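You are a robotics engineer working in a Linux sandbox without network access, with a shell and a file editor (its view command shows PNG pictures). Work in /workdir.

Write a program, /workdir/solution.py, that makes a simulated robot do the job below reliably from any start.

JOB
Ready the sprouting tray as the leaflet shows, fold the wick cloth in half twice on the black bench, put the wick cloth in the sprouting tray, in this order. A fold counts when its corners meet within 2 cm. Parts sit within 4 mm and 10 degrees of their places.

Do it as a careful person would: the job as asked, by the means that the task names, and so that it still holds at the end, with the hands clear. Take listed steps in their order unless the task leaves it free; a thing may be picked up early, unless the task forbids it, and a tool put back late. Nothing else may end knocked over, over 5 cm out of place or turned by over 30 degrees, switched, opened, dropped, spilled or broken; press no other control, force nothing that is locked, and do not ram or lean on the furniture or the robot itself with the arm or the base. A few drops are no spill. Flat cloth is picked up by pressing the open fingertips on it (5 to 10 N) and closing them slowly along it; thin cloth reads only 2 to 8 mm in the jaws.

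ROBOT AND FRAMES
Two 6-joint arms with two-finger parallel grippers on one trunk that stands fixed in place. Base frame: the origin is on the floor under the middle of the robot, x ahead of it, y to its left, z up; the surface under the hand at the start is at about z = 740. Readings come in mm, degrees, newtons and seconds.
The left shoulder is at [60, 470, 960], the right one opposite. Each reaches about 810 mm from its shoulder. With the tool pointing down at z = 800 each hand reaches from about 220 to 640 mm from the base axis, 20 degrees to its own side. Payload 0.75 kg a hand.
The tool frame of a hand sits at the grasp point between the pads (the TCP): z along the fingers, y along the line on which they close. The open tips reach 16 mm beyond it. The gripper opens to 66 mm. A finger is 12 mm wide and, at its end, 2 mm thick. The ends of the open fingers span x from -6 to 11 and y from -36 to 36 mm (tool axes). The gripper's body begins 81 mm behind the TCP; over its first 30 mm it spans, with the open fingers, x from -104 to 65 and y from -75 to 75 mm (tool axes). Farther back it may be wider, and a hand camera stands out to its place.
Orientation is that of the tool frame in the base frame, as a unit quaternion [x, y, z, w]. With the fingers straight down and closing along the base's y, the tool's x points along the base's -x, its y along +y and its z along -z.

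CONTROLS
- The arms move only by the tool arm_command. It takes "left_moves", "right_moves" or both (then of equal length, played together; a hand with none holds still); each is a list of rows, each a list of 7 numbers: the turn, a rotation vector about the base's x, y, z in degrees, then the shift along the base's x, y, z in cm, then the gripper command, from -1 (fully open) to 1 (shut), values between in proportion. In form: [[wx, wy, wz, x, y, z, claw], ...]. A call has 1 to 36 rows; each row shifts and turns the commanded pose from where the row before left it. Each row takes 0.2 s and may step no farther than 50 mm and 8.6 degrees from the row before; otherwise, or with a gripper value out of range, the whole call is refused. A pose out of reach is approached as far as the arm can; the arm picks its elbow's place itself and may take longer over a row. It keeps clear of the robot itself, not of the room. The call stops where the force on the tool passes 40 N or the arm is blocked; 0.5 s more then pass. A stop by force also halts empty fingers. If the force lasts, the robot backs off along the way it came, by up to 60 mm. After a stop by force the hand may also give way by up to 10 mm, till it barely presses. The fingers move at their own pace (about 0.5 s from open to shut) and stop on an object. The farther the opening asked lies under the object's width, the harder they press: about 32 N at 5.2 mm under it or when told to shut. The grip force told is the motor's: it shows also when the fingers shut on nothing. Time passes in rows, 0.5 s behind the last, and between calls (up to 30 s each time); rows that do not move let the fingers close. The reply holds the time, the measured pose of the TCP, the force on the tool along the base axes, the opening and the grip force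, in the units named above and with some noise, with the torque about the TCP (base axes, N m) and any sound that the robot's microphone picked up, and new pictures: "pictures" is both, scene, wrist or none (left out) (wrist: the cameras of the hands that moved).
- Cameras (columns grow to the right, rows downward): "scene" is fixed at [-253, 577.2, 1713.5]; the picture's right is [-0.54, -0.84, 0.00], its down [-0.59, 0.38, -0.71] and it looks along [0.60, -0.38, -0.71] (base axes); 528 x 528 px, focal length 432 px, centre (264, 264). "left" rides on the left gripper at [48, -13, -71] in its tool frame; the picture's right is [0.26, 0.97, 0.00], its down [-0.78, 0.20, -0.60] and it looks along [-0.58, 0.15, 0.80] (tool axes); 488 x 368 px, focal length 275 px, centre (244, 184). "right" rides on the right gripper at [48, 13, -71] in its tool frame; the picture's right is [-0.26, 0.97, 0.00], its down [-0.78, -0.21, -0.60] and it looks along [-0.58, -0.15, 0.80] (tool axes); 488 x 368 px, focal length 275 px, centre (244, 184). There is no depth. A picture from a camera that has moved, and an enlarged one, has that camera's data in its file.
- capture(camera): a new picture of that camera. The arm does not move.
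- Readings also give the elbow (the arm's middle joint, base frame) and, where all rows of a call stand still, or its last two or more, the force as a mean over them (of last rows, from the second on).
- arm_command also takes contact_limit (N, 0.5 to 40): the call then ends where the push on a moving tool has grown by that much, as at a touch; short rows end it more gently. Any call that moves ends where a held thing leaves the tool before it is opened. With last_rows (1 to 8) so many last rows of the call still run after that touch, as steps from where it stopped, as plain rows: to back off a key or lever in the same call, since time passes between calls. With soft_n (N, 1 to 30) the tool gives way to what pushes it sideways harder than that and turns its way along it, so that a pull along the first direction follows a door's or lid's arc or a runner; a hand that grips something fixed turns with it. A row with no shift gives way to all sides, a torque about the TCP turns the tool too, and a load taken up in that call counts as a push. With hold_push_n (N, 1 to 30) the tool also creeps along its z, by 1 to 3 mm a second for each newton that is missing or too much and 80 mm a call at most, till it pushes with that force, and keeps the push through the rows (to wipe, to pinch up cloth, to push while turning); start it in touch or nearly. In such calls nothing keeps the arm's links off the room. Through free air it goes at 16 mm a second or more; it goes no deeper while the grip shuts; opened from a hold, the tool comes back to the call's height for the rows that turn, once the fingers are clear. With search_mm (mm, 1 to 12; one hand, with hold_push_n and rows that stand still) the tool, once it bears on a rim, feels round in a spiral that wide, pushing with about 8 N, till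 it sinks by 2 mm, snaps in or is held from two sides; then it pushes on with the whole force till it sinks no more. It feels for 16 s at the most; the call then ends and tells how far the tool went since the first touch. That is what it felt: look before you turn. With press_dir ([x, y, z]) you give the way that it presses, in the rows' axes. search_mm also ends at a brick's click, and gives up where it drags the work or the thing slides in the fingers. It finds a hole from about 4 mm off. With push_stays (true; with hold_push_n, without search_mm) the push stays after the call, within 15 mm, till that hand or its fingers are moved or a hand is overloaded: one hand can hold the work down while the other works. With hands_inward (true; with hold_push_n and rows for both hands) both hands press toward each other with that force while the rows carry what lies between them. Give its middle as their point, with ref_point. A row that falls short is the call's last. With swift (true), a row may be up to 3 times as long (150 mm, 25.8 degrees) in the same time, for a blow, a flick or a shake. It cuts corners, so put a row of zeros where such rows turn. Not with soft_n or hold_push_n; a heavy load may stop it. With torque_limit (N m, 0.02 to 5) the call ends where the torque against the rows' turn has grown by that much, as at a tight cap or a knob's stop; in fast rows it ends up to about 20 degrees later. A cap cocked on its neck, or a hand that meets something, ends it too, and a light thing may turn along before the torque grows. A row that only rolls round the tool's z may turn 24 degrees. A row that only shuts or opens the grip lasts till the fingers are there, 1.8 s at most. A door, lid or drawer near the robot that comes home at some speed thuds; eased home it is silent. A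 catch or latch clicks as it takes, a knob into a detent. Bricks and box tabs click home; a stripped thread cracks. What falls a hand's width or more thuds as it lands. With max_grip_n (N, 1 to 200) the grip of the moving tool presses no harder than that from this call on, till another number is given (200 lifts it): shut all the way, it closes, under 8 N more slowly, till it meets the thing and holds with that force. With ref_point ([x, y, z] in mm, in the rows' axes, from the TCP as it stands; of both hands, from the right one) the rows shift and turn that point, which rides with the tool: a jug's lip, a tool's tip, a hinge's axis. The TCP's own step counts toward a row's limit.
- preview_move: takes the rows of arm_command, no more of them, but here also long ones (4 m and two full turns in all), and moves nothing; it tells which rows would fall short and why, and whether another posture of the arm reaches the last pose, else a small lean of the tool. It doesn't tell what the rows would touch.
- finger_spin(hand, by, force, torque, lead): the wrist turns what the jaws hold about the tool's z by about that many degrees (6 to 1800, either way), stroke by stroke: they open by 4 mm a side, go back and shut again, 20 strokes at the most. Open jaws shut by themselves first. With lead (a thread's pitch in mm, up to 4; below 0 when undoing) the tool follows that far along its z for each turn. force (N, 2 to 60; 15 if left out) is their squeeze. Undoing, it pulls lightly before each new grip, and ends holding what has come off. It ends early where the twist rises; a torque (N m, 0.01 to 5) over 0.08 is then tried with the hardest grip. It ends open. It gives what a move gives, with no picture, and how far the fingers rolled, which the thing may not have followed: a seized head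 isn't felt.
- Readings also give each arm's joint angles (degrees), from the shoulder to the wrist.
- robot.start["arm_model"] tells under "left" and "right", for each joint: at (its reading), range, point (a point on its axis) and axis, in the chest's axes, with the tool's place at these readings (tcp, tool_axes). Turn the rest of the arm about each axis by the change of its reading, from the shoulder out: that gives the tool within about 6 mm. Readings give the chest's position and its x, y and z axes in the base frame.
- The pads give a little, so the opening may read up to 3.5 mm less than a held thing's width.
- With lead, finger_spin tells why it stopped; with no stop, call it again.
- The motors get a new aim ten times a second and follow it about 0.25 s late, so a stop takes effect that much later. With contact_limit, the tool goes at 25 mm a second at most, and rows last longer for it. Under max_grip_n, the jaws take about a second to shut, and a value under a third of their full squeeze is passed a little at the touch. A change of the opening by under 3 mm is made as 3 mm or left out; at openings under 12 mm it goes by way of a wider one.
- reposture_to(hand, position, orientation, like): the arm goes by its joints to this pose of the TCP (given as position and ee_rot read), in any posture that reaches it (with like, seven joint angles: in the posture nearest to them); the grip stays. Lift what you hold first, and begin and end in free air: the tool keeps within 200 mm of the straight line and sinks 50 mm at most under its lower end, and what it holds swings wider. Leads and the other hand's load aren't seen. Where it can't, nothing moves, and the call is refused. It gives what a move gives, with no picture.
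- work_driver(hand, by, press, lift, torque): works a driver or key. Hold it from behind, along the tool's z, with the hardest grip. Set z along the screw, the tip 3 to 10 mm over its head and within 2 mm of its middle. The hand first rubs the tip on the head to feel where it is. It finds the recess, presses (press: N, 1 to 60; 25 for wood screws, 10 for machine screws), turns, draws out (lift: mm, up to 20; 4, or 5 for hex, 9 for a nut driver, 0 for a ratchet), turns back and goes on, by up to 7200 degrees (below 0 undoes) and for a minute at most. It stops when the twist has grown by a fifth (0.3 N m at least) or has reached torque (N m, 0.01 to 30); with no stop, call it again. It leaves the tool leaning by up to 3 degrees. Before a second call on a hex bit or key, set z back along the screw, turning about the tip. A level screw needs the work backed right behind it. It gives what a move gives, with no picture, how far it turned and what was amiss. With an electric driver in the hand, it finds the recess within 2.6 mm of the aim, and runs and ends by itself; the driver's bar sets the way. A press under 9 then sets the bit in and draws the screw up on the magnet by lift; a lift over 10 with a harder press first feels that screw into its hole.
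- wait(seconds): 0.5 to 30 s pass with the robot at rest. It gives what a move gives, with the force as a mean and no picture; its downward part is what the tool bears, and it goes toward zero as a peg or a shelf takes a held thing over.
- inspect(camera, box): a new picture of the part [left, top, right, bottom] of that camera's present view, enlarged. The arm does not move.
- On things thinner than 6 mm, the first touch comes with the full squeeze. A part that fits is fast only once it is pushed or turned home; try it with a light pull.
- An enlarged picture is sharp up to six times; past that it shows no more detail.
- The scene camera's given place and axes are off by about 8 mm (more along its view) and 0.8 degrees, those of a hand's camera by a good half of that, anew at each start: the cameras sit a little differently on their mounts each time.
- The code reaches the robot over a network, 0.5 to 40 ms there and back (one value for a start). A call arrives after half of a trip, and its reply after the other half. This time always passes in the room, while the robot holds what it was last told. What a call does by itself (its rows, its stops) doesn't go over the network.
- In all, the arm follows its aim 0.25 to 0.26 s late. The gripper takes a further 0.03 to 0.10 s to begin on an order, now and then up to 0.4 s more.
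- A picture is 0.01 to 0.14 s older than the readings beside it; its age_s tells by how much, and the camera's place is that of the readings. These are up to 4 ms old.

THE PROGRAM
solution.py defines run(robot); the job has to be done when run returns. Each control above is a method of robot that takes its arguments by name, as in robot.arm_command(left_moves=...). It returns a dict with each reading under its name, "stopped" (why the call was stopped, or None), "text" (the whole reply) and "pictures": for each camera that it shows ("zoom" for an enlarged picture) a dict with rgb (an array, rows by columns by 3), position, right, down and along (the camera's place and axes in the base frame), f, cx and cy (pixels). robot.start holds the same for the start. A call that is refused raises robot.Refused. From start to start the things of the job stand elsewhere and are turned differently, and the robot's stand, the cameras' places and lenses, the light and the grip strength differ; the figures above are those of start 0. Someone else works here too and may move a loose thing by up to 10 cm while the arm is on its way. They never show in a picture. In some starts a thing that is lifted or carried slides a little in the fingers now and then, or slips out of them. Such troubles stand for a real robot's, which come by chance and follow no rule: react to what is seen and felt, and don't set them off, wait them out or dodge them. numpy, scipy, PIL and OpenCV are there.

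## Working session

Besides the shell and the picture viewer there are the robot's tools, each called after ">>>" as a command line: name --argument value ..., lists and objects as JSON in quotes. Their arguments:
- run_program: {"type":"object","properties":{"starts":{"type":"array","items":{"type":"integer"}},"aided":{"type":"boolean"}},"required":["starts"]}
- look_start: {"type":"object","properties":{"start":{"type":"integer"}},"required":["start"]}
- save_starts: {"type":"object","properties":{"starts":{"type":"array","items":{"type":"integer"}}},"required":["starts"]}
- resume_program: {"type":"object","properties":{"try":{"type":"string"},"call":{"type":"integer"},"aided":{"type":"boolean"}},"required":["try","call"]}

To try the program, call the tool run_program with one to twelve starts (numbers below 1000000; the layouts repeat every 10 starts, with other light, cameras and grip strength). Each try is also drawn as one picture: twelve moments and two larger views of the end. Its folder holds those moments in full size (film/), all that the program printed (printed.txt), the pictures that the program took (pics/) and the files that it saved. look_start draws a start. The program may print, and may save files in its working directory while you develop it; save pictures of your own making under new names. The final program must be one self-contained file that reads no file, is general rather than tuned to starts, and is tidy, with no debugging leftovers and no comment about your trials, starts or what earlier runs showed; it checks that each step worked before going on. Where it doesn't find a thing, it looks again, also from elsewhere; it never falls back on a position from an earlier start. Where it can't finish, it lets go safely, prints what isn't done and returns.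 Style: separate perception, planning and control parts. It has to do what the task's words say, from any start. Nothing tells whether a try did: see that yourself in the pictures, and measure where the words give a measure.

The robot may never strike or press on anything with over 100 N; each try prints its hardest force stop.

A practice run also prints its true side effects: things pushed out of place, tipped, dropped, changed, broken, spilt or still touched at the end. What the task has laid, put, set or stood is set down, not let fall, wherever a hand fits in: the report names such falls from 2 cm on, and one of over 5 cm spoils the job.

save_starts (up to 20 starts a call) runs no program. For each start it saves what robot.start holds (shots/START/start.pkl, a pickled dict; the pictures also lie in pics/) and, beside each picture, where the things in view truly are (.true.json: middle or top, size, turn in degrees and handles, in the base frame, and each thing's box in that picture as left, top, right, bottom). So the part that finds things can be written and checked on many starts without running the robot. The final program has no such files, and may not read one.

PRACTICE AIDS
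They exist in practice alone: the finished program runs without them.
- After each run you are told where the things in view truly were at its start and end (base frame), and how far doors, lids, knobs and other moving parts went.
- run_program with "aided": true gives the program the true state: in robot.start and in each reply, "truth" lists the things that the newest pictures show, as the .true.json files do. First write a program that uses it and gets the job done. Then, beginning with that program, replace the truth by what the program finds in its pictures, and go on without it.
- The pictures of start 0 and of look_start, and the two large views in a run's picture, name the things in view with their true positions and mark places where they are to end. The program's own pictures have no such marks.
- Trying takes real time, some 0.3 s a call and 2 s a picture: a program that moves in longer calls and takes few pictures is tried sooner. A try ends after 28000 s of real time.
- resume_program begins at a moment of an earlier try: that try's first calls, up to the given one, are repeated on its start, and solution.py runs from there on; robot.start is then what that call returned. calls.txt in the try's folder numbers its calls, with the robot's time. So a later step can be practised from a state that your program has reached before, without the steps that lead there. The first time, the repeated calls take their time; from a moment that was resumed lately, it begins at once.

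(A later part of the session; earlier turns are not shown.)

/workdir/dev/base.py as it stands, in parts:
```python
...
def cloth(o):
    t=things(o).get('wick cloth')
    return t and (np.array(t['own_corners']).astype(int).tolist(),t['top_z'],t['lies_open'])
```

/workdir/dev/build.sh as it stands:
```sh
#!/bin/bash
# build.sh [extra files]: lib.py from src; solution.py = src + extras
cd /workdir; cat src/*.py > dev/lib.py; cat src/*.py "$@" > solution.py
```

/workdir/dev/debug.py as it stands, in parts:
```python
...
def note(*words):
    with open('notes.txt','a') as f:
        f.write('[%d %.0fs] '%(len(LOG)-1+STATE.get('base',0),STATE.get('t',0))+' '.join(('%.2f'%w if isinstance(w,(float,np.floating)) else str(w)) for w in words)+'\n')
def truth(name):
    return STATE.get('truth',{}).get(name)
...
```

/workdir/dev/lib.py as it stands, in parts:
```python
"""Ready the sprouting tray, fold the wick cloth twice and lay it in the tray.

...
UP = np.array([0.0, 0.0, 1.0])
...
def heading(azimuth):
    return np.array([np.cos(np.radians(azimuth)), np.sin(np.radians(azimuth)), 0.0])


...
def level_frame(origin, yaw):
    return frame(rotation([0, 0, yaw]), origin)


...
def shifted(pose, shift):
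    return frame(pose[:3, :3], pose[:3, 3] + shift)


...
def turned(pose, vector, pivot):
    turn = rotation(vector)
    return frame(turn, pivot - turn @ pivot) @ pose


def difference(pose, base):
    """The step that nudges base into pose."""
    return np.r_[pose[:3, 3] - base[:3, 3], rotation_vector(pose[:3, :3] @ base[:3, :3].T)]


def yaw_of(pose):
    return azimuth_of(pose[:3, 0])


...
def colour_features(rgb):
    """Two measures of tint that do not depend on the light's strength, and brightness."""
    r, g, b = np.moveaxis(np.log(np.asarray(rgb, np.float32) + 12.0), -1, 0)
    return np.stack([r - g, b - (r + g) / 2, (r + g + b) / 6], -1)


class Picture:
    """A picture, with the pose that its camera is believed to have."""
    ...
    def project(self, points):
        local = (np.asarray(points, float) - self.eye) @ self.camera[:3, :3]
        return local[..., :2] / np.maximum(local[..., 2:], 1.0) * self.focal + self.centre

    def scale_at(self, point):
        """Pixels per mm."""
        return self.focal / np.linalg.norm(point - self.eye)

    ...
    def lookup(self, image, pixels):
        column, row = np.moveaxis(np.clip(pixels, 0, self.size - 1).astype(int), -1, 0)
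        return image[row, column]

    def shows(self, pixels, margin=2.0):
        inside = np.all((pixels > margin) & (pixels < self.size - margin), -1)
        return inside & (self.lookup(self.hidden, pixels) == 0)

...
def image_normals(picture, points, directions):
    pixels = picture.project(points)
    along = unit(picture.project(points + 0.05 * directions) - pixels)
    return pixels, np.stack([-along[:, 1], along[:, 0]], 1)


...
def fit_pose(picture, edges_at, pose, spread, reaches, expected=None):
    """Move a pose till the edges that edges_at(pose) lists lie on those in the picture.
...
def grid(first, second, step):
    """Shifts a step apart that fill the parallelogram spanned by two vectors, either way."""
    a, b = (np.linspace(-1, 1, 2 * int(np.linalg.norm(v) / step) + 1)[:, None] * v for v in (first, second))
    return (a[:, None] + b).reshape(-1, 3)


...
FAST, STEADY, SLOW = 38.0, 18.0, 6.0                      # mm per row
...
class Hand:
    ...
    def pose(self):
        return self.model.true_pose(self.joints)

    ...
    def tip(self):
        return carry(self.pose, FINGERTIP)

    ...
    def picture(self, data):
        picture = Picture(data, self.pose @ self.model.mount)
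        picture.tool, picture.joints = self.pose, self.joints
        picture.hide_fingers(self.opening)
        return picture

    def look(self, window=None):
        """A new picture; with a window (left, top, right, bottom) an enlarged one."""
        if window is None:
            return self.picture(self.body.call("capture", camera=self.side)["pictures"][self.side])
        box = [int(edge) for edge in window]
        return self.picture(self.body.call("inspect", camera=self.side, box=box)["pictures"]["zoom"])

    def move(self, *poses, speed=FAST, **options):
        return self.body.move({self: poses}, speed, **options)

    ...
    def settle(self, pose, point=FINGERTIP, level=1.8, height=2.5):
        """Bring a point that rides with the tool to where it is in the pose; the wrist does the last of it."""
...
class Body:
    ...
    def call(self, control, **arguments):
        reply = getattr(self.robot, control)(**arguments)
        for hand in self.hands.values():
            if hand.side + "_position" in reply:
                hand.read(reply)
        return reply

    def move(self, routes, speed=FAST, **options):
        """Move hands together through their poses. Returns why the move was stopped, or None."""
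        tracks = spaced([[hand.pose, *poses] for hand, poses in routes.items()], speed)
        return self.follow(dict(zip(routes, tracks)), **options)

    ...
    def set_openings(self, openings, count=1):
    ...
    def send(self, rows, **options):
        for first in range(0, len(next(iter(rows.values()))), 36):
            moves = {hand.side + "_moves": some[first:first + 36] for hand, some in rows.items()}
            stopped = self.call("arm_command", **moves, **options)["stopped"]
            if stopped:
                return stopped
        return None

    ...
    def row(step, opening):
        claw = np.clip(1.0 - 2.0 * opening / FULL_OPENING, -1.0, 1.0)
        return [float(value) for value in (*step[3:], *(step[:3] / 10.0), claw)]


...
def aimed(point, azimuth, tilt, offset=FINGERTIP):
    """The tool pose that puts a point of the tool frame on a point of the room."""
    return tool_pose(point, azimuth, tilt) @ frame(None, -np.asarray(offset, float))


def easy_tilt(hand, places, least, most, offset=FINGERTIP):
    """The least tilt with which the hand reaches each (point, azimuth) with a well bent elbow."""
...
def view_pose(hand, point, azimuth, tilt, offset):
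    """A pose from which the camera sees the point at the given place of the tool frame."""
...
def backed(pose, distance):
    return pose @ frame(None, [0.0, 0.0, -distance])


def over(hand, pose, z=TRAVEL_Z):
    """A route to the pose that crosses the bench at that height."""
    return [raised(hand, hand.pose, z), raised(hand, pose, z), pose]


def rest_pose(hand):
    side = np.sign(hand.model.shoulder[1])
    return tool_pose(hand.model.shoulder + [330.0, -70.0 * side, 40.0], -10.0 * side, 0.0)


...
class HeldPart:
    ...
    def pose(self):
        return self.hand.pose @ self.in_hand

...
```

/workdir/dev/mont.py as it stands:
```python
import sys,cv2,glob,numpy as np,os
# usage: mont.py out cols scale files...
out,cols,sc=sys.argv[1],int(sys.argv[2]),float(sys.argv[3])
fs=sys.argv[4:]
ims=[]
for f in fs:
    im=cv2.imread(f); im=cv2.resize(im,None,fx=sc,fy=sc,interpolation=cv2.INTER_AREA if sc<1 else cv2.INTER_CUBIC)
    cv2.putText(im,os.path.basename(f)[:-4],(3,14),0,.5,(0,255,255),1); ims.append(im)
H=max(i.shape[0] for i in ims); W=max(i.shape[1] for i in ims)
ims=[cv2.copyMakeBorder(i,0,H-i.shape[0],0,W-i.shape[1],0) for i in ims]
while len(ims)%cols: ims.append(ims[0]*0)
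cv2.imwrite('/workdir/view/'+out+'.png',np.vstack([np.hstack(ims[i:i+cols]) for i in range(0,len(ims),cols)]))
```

View /workdir/view/a.png

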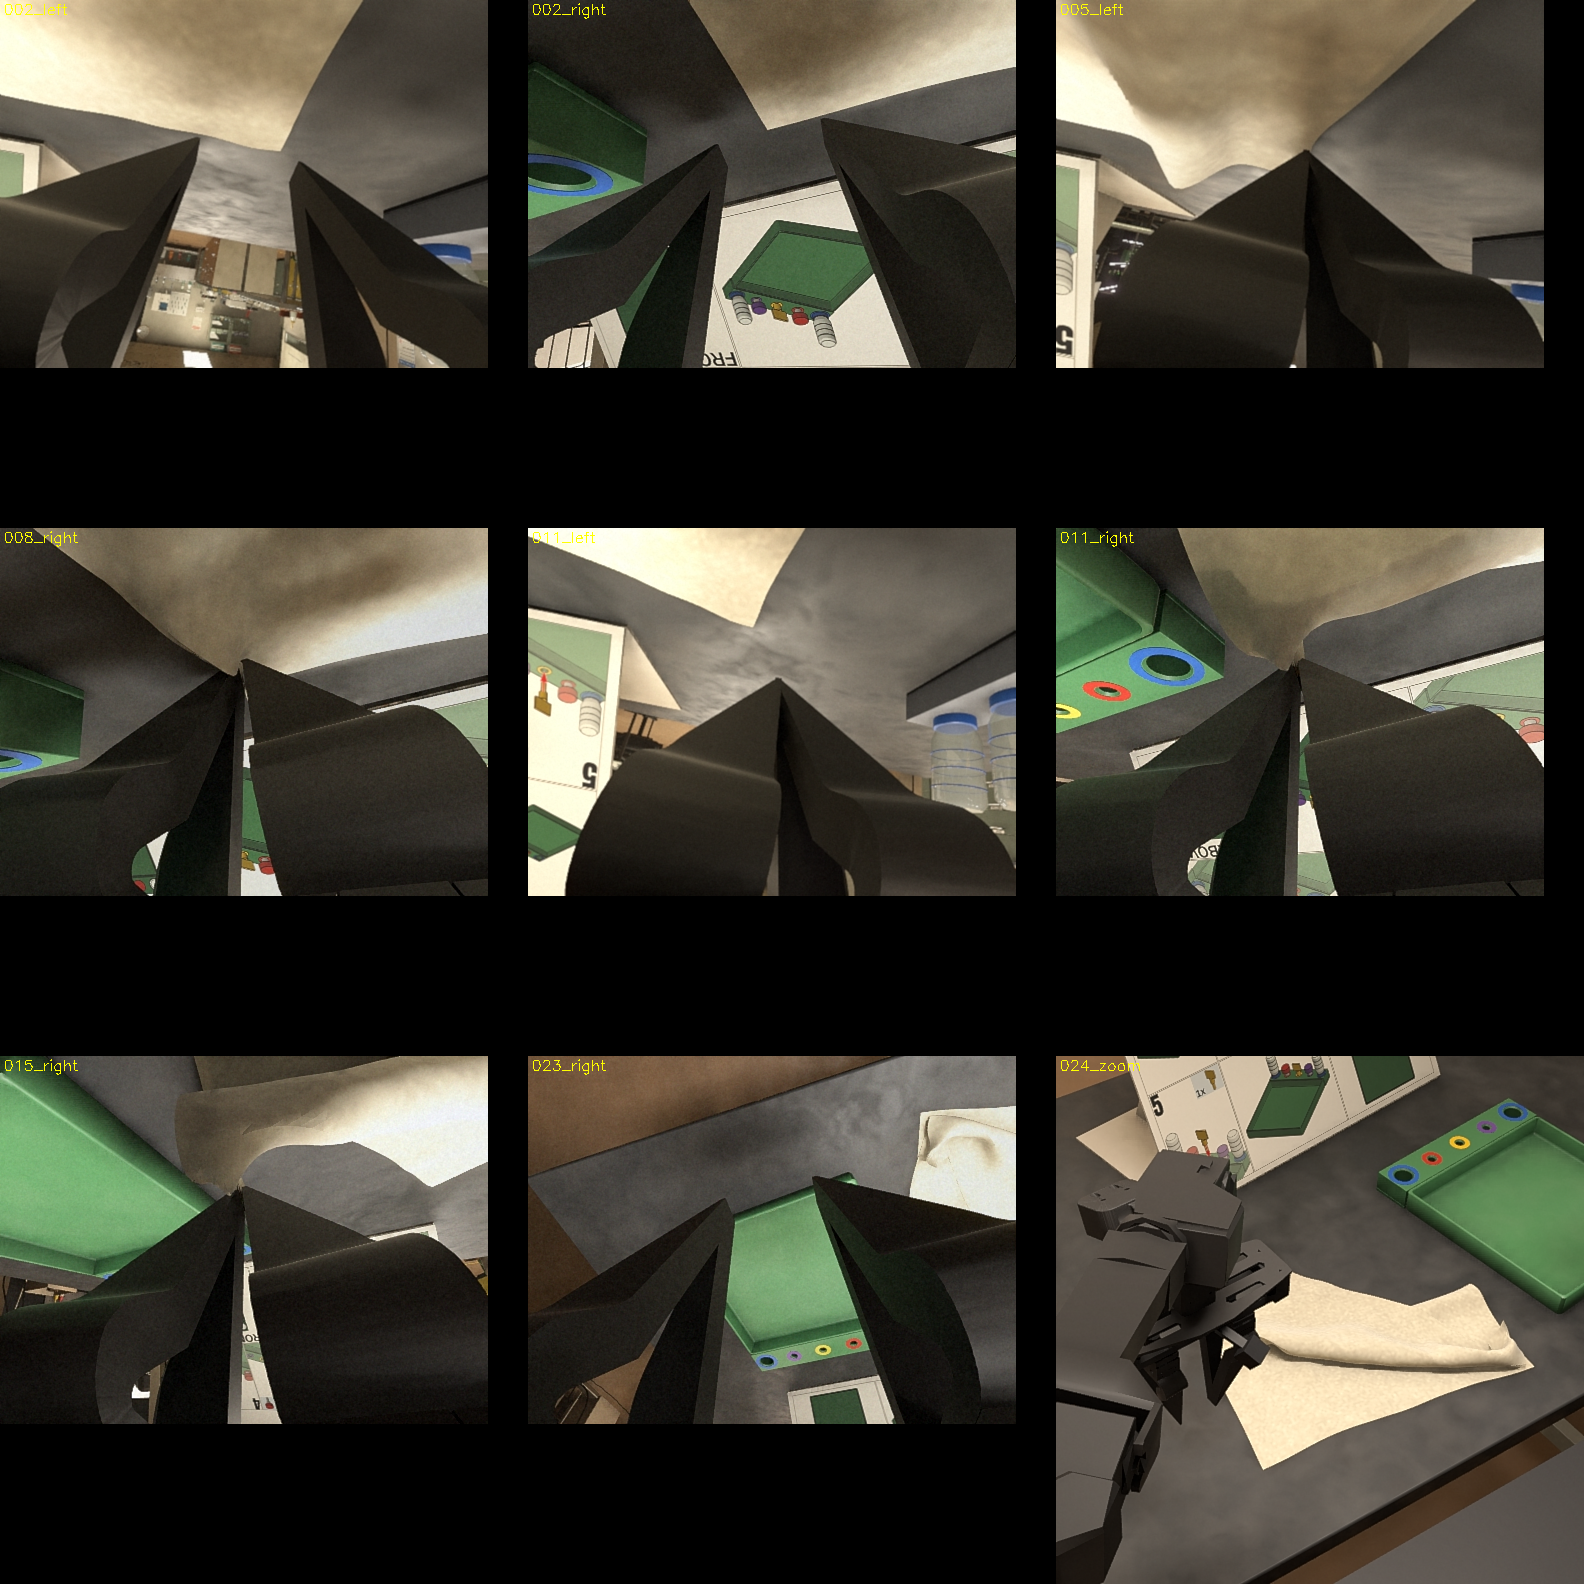

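```bash
cd /workdir && ls shots/0 shots/0/* | head -20; python3 dev/mont.py a 5 0.6 $(for s in 0 1 2 3 4 5 6 7 8 9 10 11 12 13 14 15 16 17 18 19; do ls shots/$s/*right.png shots/$s/pics/*right.png 2>/dev/null; done)
```

```text
shots/0/start.pkl

shots/0:
pics
start.pkl

shots/0/pics:
000_left.json
000_left.png
000_left.true.json
000_right.json
000_right.png
000_right.true.json
000_scene.json
000_scene.png
000_scene.true.json
```

View /workdir/view/a.png

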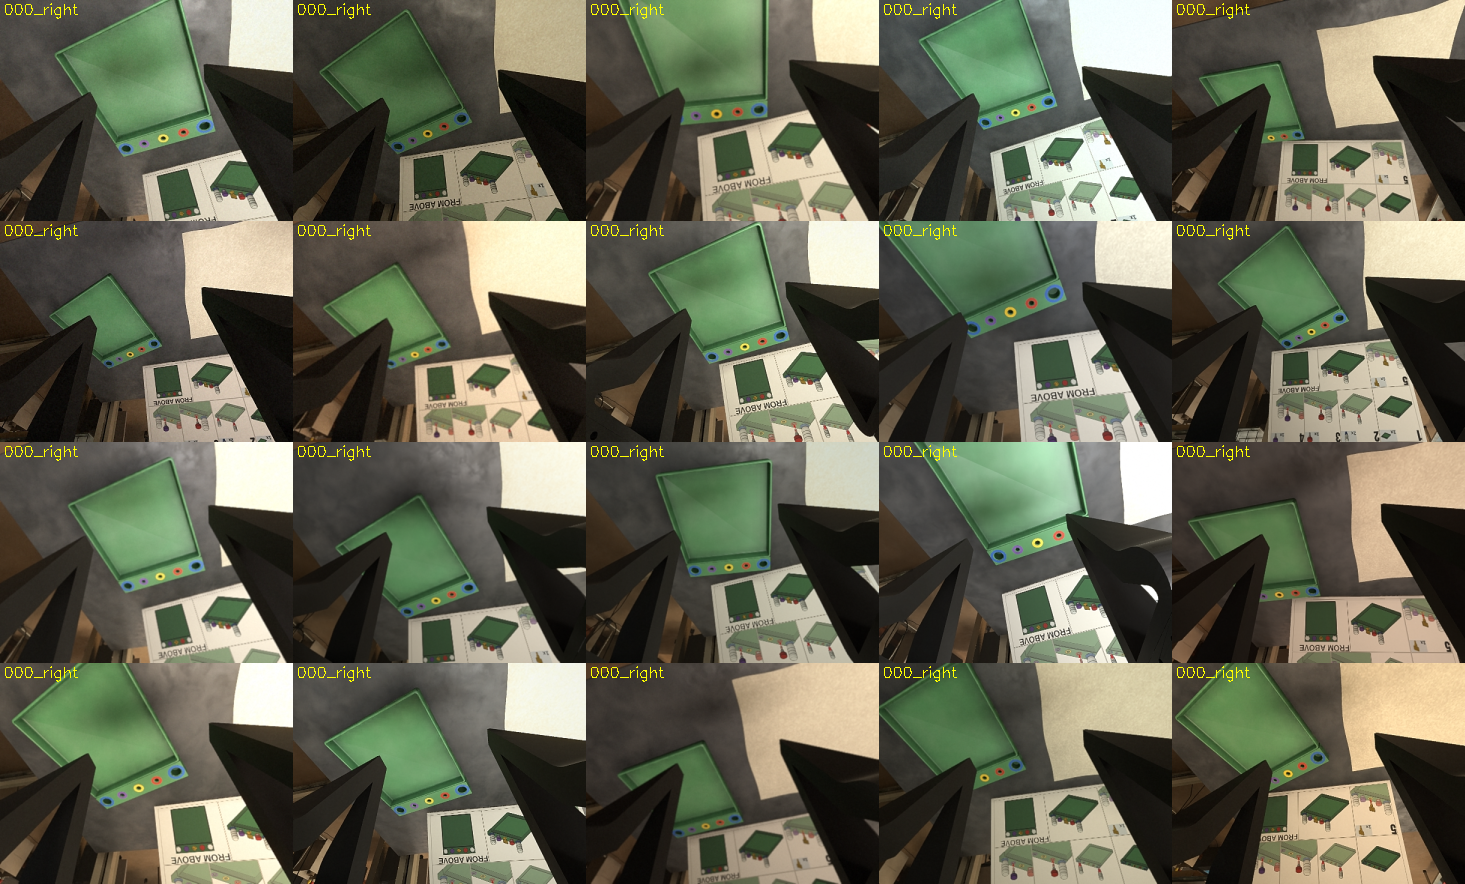

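```bash
cd /workdir && cat > dev/c1.py <<'E'

def corner_edges(pose):
    along=np.arange(4,44,2.0)[:,None]
    a,b=pose[:3,:3]@heading(45),pose[:3,:3]@heading(-45)
    return np.vstack([pose[:3,3]+along*a,pose[:3,3]+along*b]),np.vstack([np.tile(-a,(len(along),1)),np.tile(b,(len(along),1))])
def sight_corner(picture,pose,span=30):
    light=cv2.GaussianBlur(colour_features(picture.rgb)[...,2],(0,0),1.0)
    shifts=grid(span*heading(0),span*heading(90),1.5); best=None
    for yaw in np.arange(-12,12.1,4):
        p=pose@level_frame([0,0,0],yaw); P,D=corner_edges(p); N=np.cross(UP,D)
        i,o=picture.project(P+2.5*N+shifts[:,None]),picture.project(P-2.5*N+shifts[:,None])
        s=(np.clip(picture.lookup(light,i)-picture.lookup(light,o),-.2,.25)*picture.shows(i)*picture.shows(o)).sum(1)
        if best is None or s.max()>best[0]: best=(s.max(),shifted(p,shifts[s.argmax()]))
    def edges_at(p):
        P,D=corner_edges(p); px,n=image_normals(picture,P,D); sign=np.sign(((picture.project(P+np.cross(UP,D))-px)*n).sum(1))
        k=picture.shows(px); return P[k],D[k],(sign[:,None]*UP)[k]
    sc=picture.scale_at(pose[:3,3])
    return fit_pose(picture,edges_at,best[1],[5,5,.01,.01,.01,6],np.maximum(2,np.array([4,3,2])*sc))
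def cl():
    t=truth('wick cloth'); return np.array(t['own_corners'])
def zoom(job,X=(450,-60,760),r=250):
    p=Picture(job.body.robot.start['pictures']['scene']); c=p.project(np.array(X,float)); h=r*p.scale_at(np.array(X,float))
    job.body.call('inspect',camera='scene',box=[int(c[0]-h),int(c[1]-h),int(c[0]+h),int(c[1]+h)])
    t=truth('wick cloth'); note('   cloth',cl().astype(int).tolist(),t['top_z'],t['lies_open'],[(h.side,h.tip.round(),h.opening) for h in (job.left,job.right)])
def pinch(body,shifts,push=7,still=5,n=10):
    rows={h:[body.row(np.zeros(6),h.aperture)]*still+[body.row(np.r_[s/n,0,0,0],w) for w in np.linspace(h.aperture,0,n+1)[1:]]+[body.row(np.zeros(6),0)]*2 for h,s in shifts.items()}
    st=body.send(rows,hold_push_n=push,press_dir=[0,0,-1])
    for h in shifts: h.aperture=0; note('pinched',h.side,h.tip,h.opening,h.force,st)
def corner_at(hand,c,yaw,span=30):
    s=sight_corner(hand.look(),level_frame([c[0],c[1],742],yaw),span); note('corner',hand.side,s.pose[:3,3],yaw_of(s.pose),s.matched,s.share); return s.pose[:3,3]
def fold1(job):
    b=job.body; L,R=job.left,job.right; zoom(job); c=cl(); w=28
    near={L:c[0],R:c[1]}; far={L:c[3],R:c[2]}; sg={L:1,R:-1}; az={L:-15,R:0}
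    for h in near: h.aperture=w
    b.move({h:over(h,view_pose(h,near[h],az[h],10,(5,0,120))) for h in near})
    near={h:corner_at(h,near[h],-45*sg[h]) for h in near}
    b.move({h:[view_pose(h,far[h],az[h],30,(-15,0,120))] for h in near})
    far={h:corner_at(h,far[h],-135*sg[h]) for h in near}
    a,bb=9,w/2+7
    P={h:far[h]+[-a,-sg[h]*bb,0] for h in near}
    tilt={h:easy_tilt(h,[(P[h],az[h])],15,36) for h in near}; note(tilt.values())
    G={h:aimed(P[h],az[h],tilt[h]) for h in near}
    b.move({h:[shifted(G[h],UP*45-heading(0)*10)] for h in near})
    for h in near: far[h]=corner_at(h,far[h],-135*sg[h],10)
    G={h:aimed(far[h]+[-a,-sg[h]*bb,0],az[h],tilt[h]) for h in near}
    b.move({h:[shifted(G[h],UP*12)] for h in near},speed=SLOW)
    for h in near: note('settle',h.settle(shifted(G[h],UP*10),level=2.5,height=4),difference(h.pose,G[h]))
    b.move({h:[G[h]] for h in near},speed=SLOW)
    for h in near: note('down',difference(h.pose,G[h]),h.force); h.look()
    pinch(b,{h:np.array([0,-sg[h]*w/2,0]) for h in near})
    for h in near: h.look()
    zoom(job)
    A={h:h.tip for h in near}; B={h:near[h]+[a,-sg[h]*(bb+w/2),0] for h in near}
    def at(h,t):
        p=A[h]+(B[h]-A[h])*t; p[2]=742+np.interp(t,[0,.1,.4,.55,.85,1],[0,35,125,130,70,25]); return aimed(p,az[h],tilt[h])
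    for ts in ([.1],[.4,.55],[.85]):
        b.move({h:[at(h,t) for t in ts] for h in near},speed=STEADY); zoom(job)
    b.move({h:[at(h,1)] for h in near},speed=SLOW); zoom(job)
    for h in near: corner_at(h,near[h],-45*sg[h])
    b.move({h:[shifted(at(h,1),-UP*12)] for h in near},speed=SLOW); zoom(job)
    for h in near: h.look()
    b.set_openings({h:w for h in near},6); zoom(job)
    b.move({h:[backed(h.pose,40),shifted(backed(h.pose,40),UP*60)] for h in near},speed=STEADY)
    for h in near: h.look()
    b.move({h:[rest_pose(h)] for h in near}); zoom(job)
E
cat > dev/cfg.py <<'E'
RESUME=('014_start3','return')
PLAN=['fold1']
E
dev/build.sh dev/debug.py dev/c1.py dev/cfg.py; tail -3 runs/014_start3/calls.txt; tail -3 runs/014_start3/notes.txt
```

```text
167 232.4 s arm_command
168 234.2 s arm_command
169 234.2 s capture
[166 230s] rack down [-1.8  1.1  0.1  0.5  0.5 -0.1] [-11.9   7.8   8.7]
[169 234s]   locate socket block [-1.8  1.2  0.4 -0.1  0.6 -0. ] 61 1.00
[169 234s] == done return 
```

>>> resume_program --try "014_start3" --call 169 --aided true

```text
start 3: the program ran to its end; ended at 271 s after 39 calls; force stops 0; side effects: none; picture: runs/015_start3/film.png
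truly, at the start (base frame, mm): sprouting tray middle [488.0, -394.0, 753.0], turned -87.0 degrees; drip feeder middle [664.0, 218.0, 789.0], turned -105.0 degrees; dial thermometer middle [479.0, 269.0, 769.0], turned -105.0 degrees; name stake middle [571.0, 244.0, 774.0], turned -105.0 degrees; moisture meter middle [525.0, 256.0, 769.0], turned -105.0 degrees; drip feeder middle [618.0, 231.0, 789.0], turned -105.0 degrees; wick cloth middle [486.0, -56.0, 740.0], its own corners [[325.0, 97.0, 741.0], [333.0, -206.0, 741.0], [637.0, -203.0, 741.0], [629.0, 99.0, 741.0]], 100% lying open; black bench top [615.0, -95.0, 740.0], turned -90.0 degrees; sprouting tray top [466.0, -395.0, 744.0], turned -87.0 degrees
truly, at the end (base frame, mm): sprouting tray middle [486.0, -394.0, 753.0], turned -87.0 degrees; drip feeder middle [591.0, -296.0, 789.0], turned -86.0 degrees; dial thermometer middle [593.0, -342.0, 769.0], turned -86.0 degrees; name stake middle [596.0, -388.0, 774.0], turned -87.0 degrees; moisture meter middle [598.0, -434.0, 769.0], turned -88.0 degrees; drip feeder middle [601.0, -479.0, 789.0], turned -87.0 degrees; wick cloth middle [419.0, -35.0, 744.0], its own corners [[282.0, 84.0, 741.0], [365.0, -208.0, 741.0], [567.0, -64.0, 741.0], [333.0, 75.0, 747.0]], 60% lying open; black bench top [615.0, -95.0, 740.0], turned -90.0 degrees; sprouting tray top [465.0, -395.0, 744.0], turned -87.0 degrees; socket block middle [570.0, 246.0, 753.0], turned -105.0 degrees
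```

```bash
cd /workdir; cat runs/015_start3/notes.txt runs/015_start3/printed.txt; ls runs/015_start3/pics/*.png | xargs -n1 basename | tr '\n' ' '; python3 dev/mont.py a 4 0.8 $(ls runs/015_start3/pics/*.png | tail -22)
```

```text
[169 0s] == fold1
[170 0s]    cloth [[322, 93, 741], [333, -206, 741], [637, -202, 741], [626, 100, 741]] 743.00 1.00 [('left', array([537., 255., 865.]), 65.6), ('right', array([ 387., -398.,  999.]), 38.8)]
[172 238s] corner left [325.  92. 742.] -34.96 23 0.57
[173 238s] corner right [ 333.9 -204.5  742. ] 47.19 31 0.78
[175 241s] corner left [628.4 105.6 742. ] -125.89 31 0.78
[176 241s] corner right [ 635.  -199.3  742. ] 136.21 40 1.00
[176 241s] dict_values([np.float64(36.0), np.float64(31.0)])
[178 243s] corner left [627.7 103.9 742. ] -125.86 31 0.78
[179 243s] corner right [ 635.8 -198.8  742. ] 136.42 40 1.00
[180 245s] settle True [ 0.7  0.1 12.4  0.  -0.2 -0. ]
[180 245s] settle True [-0.9  1.8 10.3  0.2 -0.3  0.3]
[181 247s] down [ 1.6  0.   3.9 -0.3 -0.8  0.1] [ 1.5 -0.7  3.1]
[182 247s] down [ 1.1  1.2  2.4  0.2 -0.5  0.2] [-9.  -5.9  4.3]
[184 251s] pinched left [628.9  73.7 744.2] 1.60 [-8.3  8.9  9.9] None
[184 251s] pinched right [ 640.4 -170.3  744.1] 0.00 [-3.7 -5.1  8.8] None
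[187 251s]    cloth [[336, 96, 741], [349, -206, 741], [649, -188, 740], [631, 82, 741]] 753.00 1.00 [('left', array([629.,  74., 744.]), 1.6), ('right', array([ 640., -170.,  744.]), 0.0)]
[189 252s]    cloth [[331, 95, 741], [348, -208, 741], [647, -189, 741], [588, 77, 748]] 763.00 0.98 [('left', array([586.,  68., 758.]), 1.6), ('right', array([ 600., -164.,  760.]), 0.0)]
[191 255s]    cloth [[304, 88, 741], [362, -210, 741], [623, -97, 741], [475, 72, 865]] 882.00 0.73 [('left', array([472.,  64., 877.]), 1.6), ('right', array([ 480., -168.,  879.]), 0.0)]
[193 258s]    cloth [[300, 88, 741], [364, -209, 741], [582, -78, 741], [380, 69, 809]] 823.00 0.61 [('left', array([377.,  61., 817.]), 1.6), ('right', array([ 387., -171.,  815.]), 0.0)]
[195 261s]    cloth [[283, 84, 741], [365, -208, 741], [568, -64, 741], [336, 66, 758]] 773.00 0.60 [('left', array([334.,  57., 767.]), 1.6), ('right', array([ 343., -172.,  769.]), 0.0)]
[196 261s] corner left [328.9  94.5 742. ] -31.90 33 0.82
[197 261s] corner right [ 363.  -205.3  742. ] 54.67 26 1.00
[199 264s]    cloth [[282, 84, 741], [365, -208, 741], [567, -64, 741], [338, 67, 745]] 769.00 0.60 [('left', array([335.,  58., 756.]), 1.6), ('right', array([ 344., -169.,  755.]), 0.0)]
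[203 266s]    cloth [[282, 84, 741], [365, -208, 741], [567, -64, 741], [334, 75, 746]] 768.00 0.60 [('left', array([335.,  58., 755.]), 28.4), ('right', array([ 344., -167.,  755.]), 28.0)]
[208 271s]    cloth [[282, 84, 741], [365, -208, 741], [567, -64, 741], [333, 75, 747]] 768.00 0.60 [('left', array([388., 396., 987.]), 28.4), ('right', array([ 387., -396.,  983.]), 28.0)]
[208 271s] == done fold1 
201_left.png 202_zoom.png 204_left.png 205_right.png 207_left.png 208_right.png 210_left.png 211_right.png 215_left.png 216_right.png 218_left.png 219_right.png 220_zoom.png 222_zoom.png 224_zoom.png 226_zoom.png 229_zoom.png 230_left.png 231_right.png 233_zoom.png 234_left.png 235_right.png 237_zoom.png 239_left.png 240_right.png 242_zoom.png 
```

View /workdir/view/a.png

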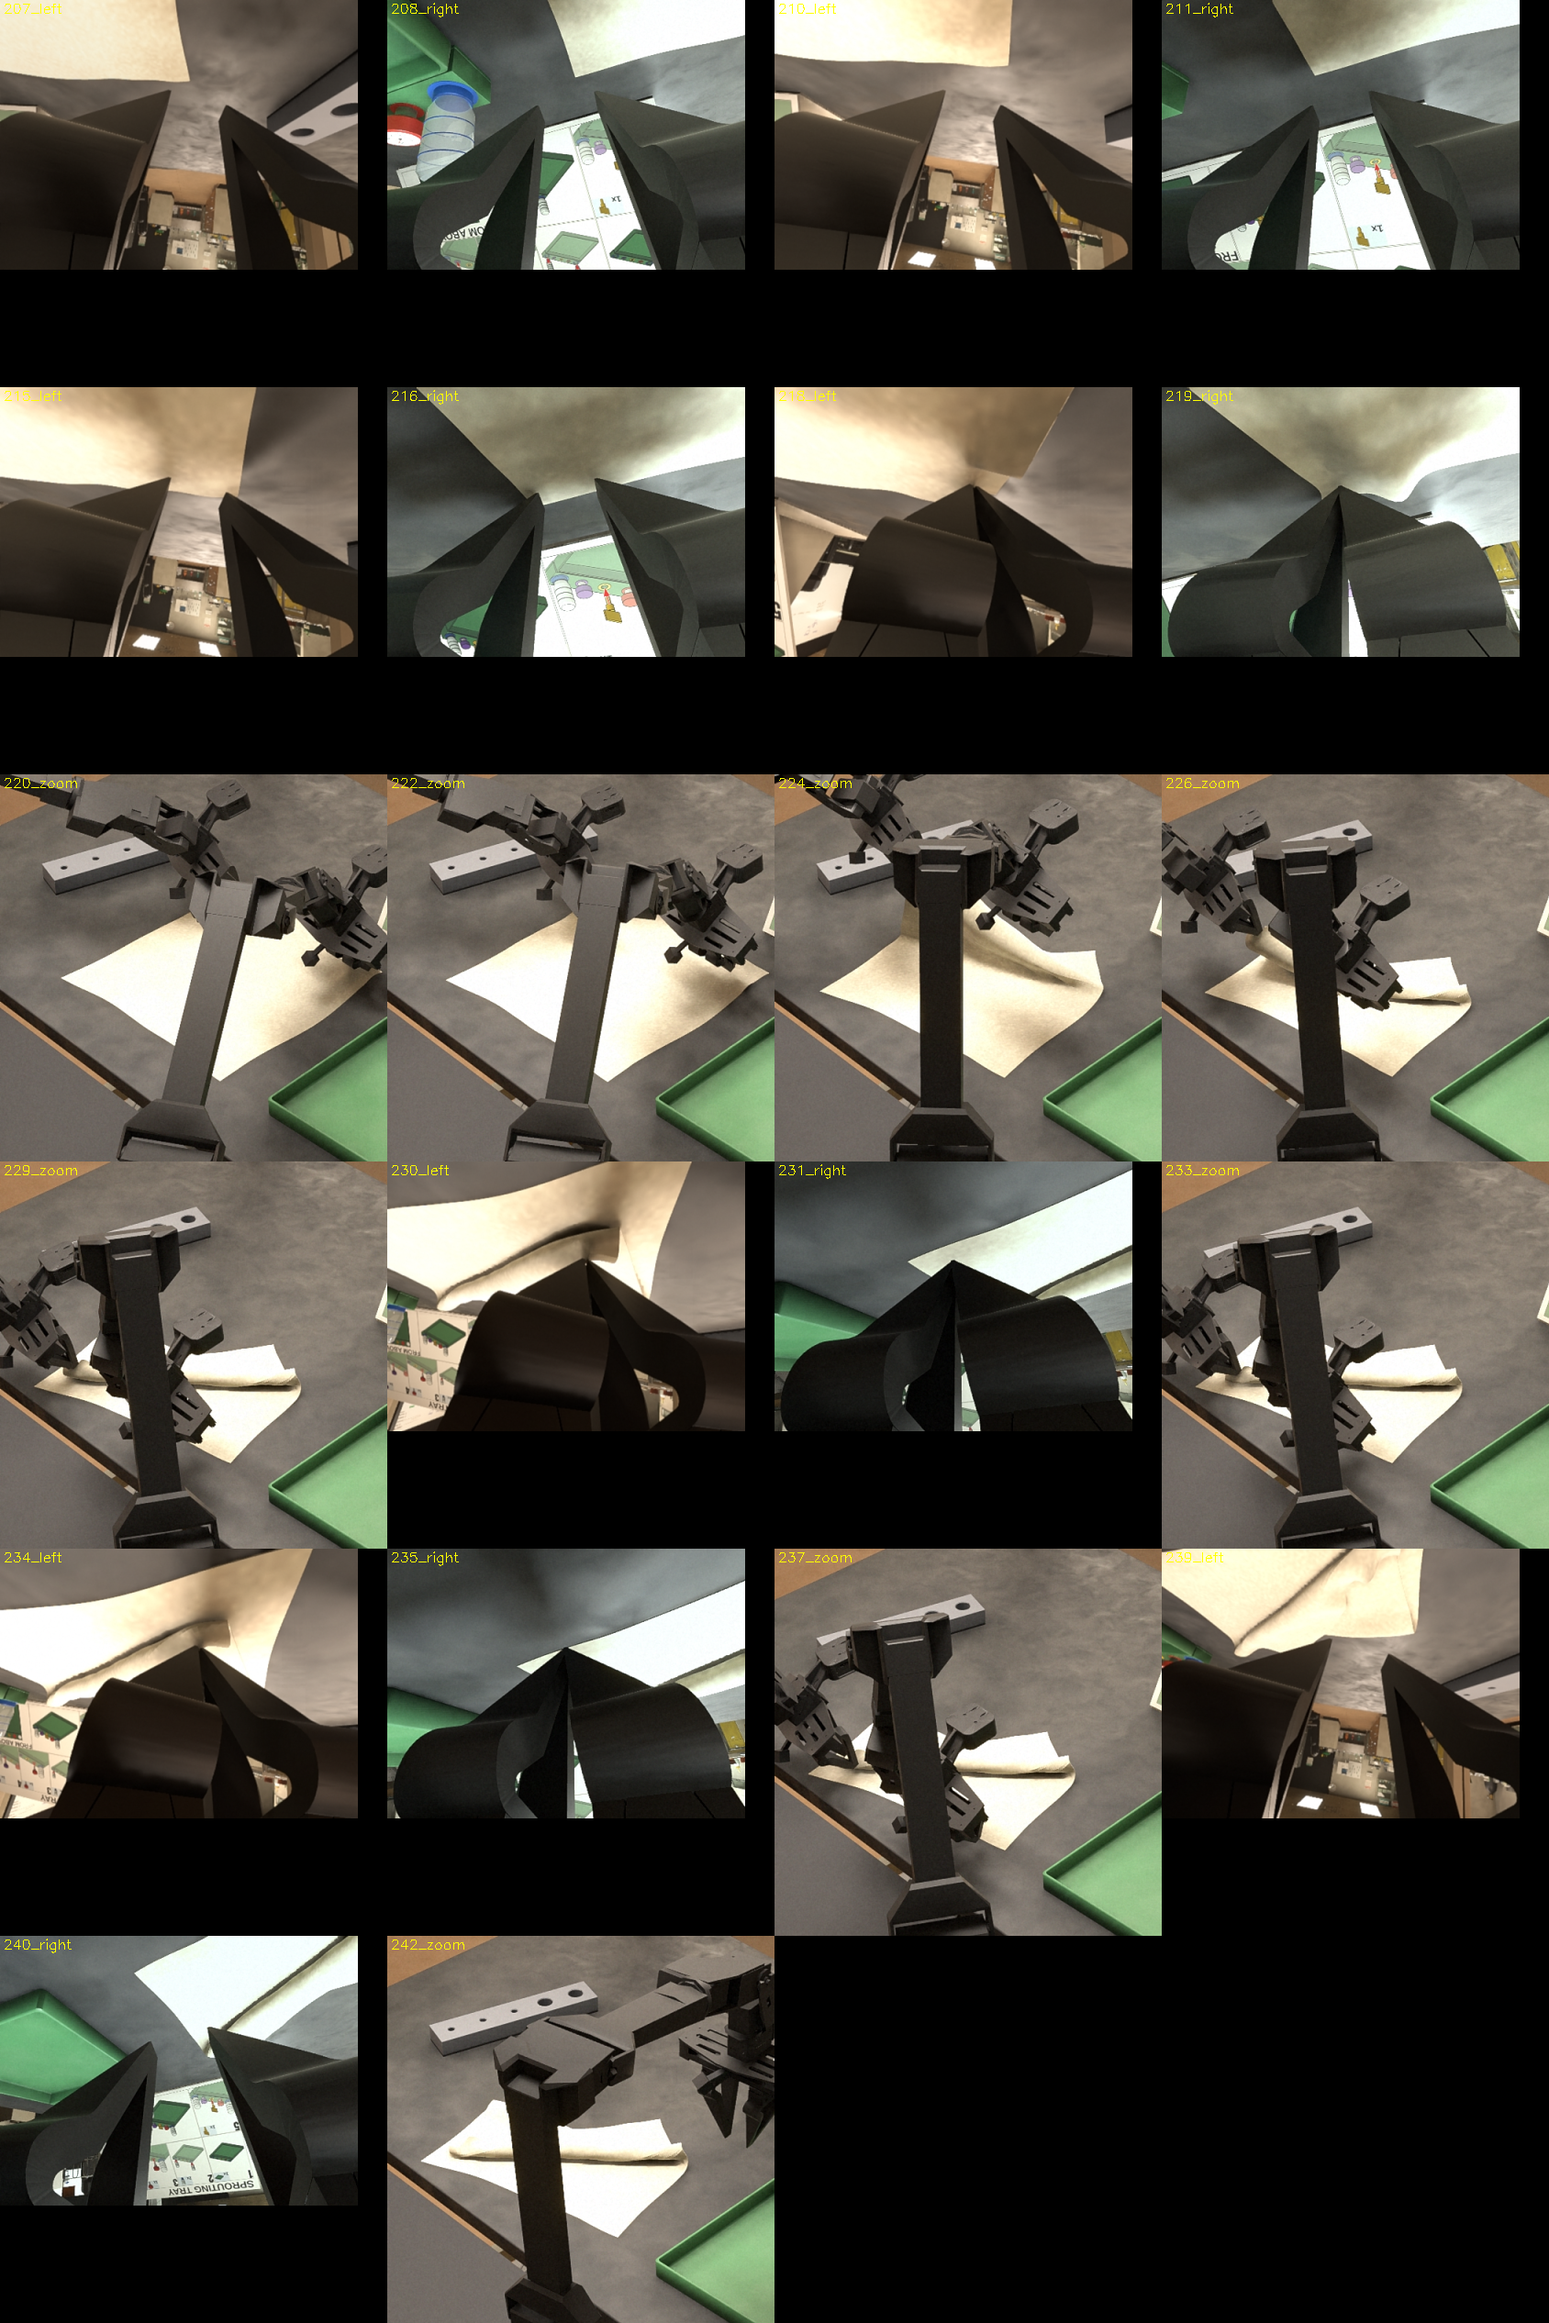

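```bash
cd /workdir && cat > dev/c2.py <<'E'

def unpinch(body,shifts,w,push=4,n=6):
    rows={h:[body.row(np.r_[s/n,0,0,0],x) for x in np.linspace(0,w,n+1)[1:]]+[body.row(np.zeros(6),w)] for h,s in shifts.items()}
    body.send(rows,hold_push_n=push,press_dir=[0,0,-1])
    for h in shifts: h.aperture=w
def pinches(job):
    b=job.body; L,R=job.left,job.right; zoom(job)
    sg={L:1,R:-1}; az={L:-15,R:0}; tilt={L:35,R:30}; first=True
    for w in (66,44):
      for roll in (0,2,-2,4,-4):
        c=cl(); far={L:c[3],R:c[2]}
        for h in far: h.aperture=w
        G={}
        for h in far:
            p=np.r_[far[h][:2],742]+[-30,-sg[h]*(w/2+14),0]; G[h]=turned(aimed(p,az[h],tilt[h]),heading(az[h])*roll*sg[h],p)
        b.move({h:(over(h,shifted(G[h],UP*40)) if first else [shifted(h.pose,UP*15)])+[shifted(G[h],UP*15)] for h in far},speed=FAST if first else STEADY); first=False
        b.move({h:[shifted(G[h],UP*1)] for h in far},speed=SLOW)
        note('--- w',w,'roll',roll,[difference(h.pose,G[h]) for h in far])
        pinch(b,{h:np.array([0,-sg[h]*w/2,0]) for h in far},push=9)
        note('     ',[difference(h.pose,G[h]) for h in far])
        for h in far: h.look()
        unpinch(b,{h:np.array([0,sg[h]*w/2,0]) for h in far},w)
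        zoom(job)
E
cat > dev/cfg.py <<'E'
RESUME=('014_start3','return')
PLAN=['pinches']
E
dev/build.sh dev/debug.py dev/c1.py dev/c2.py dev/cfg.py
```

```text
(no output)
```

>>> resume_program --try "014_start3" --call 169 --aided true

```text
start 3: the program ran to its end; ended at 304 s after 71 calls; force stops 1, the hardest at 40 N; side effects: wick cloth is still touched; picture: runs/016_start3/film.png
truly, at the start (base frame, mm): sprouting tray middle [488.0, -394.0, 753.0], turned -87.0 degrees; drip feeder middle [664.0, 218.0, 789.0], turned -105.0 degrees; dial thermometer middle [479.0, 269.0, 769.0], turned -105.0 degrees; name stake middle [571.0, 244.0, 774.0], turned -105.0 degrees; moisture meter middle [525.0, 256.0, 769.0], turned -105.0 degrees; drip feeder middle [618.0, 231.0, 789.0], turned -105.0 degrees; wick cloth middle [486.0, -56.0, 740.0], its own corners [[325.0, 97.0, 741.0], [333.0, -206.0, 741.0], [637.0, -203.0, 741.0], [629.0, 99.0, 741.0]], 100% lying open; black bench top [615.0, -95.0, 740.0], turned -90.0 degrees; sprouting tray top [466.0, -395.0, 744.0], turned -87.0 degrees
truly, at the end (base frame, mm): sprouting tray middle [486.0, -394.0, 753.0], turned -87.0 degrees; drip feeder middle [591.0, -296.0, 789.0], turned -86.0 degrees; dial thermometer middle [593.0, -342.0, 769.0], turned -86.0 degrees; name stake middle [596.0, -388.0, 774.0], turned -87.0 degrees; moisture meter middle [598.0, -434.0, 769.0], turned -88.0 degrees; drip feeder middle [601.0, -479.0, 789.0], turned -87.0 degrees; wick cloth middle [539.0, -29.0, 741.0], its own corners [[366.0, 108.0, 741.0], [408.0, -193.0, 741.0], [690.0, -155.0, 741.0], [665.0, 95.0, 741.0]], 96% lying open; black bench top [615.0, -95.0, 740.0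], turned -90.0 degrees; sprouting tray top [465.0, -395.0, 744.0], turned -87.0 degrees; socket block middle [570.0, 246.0, 753.0], turned -105.0 degrees; leaflet middle [820.0, -319.0, 873.0], turned -84.0 degrees
```

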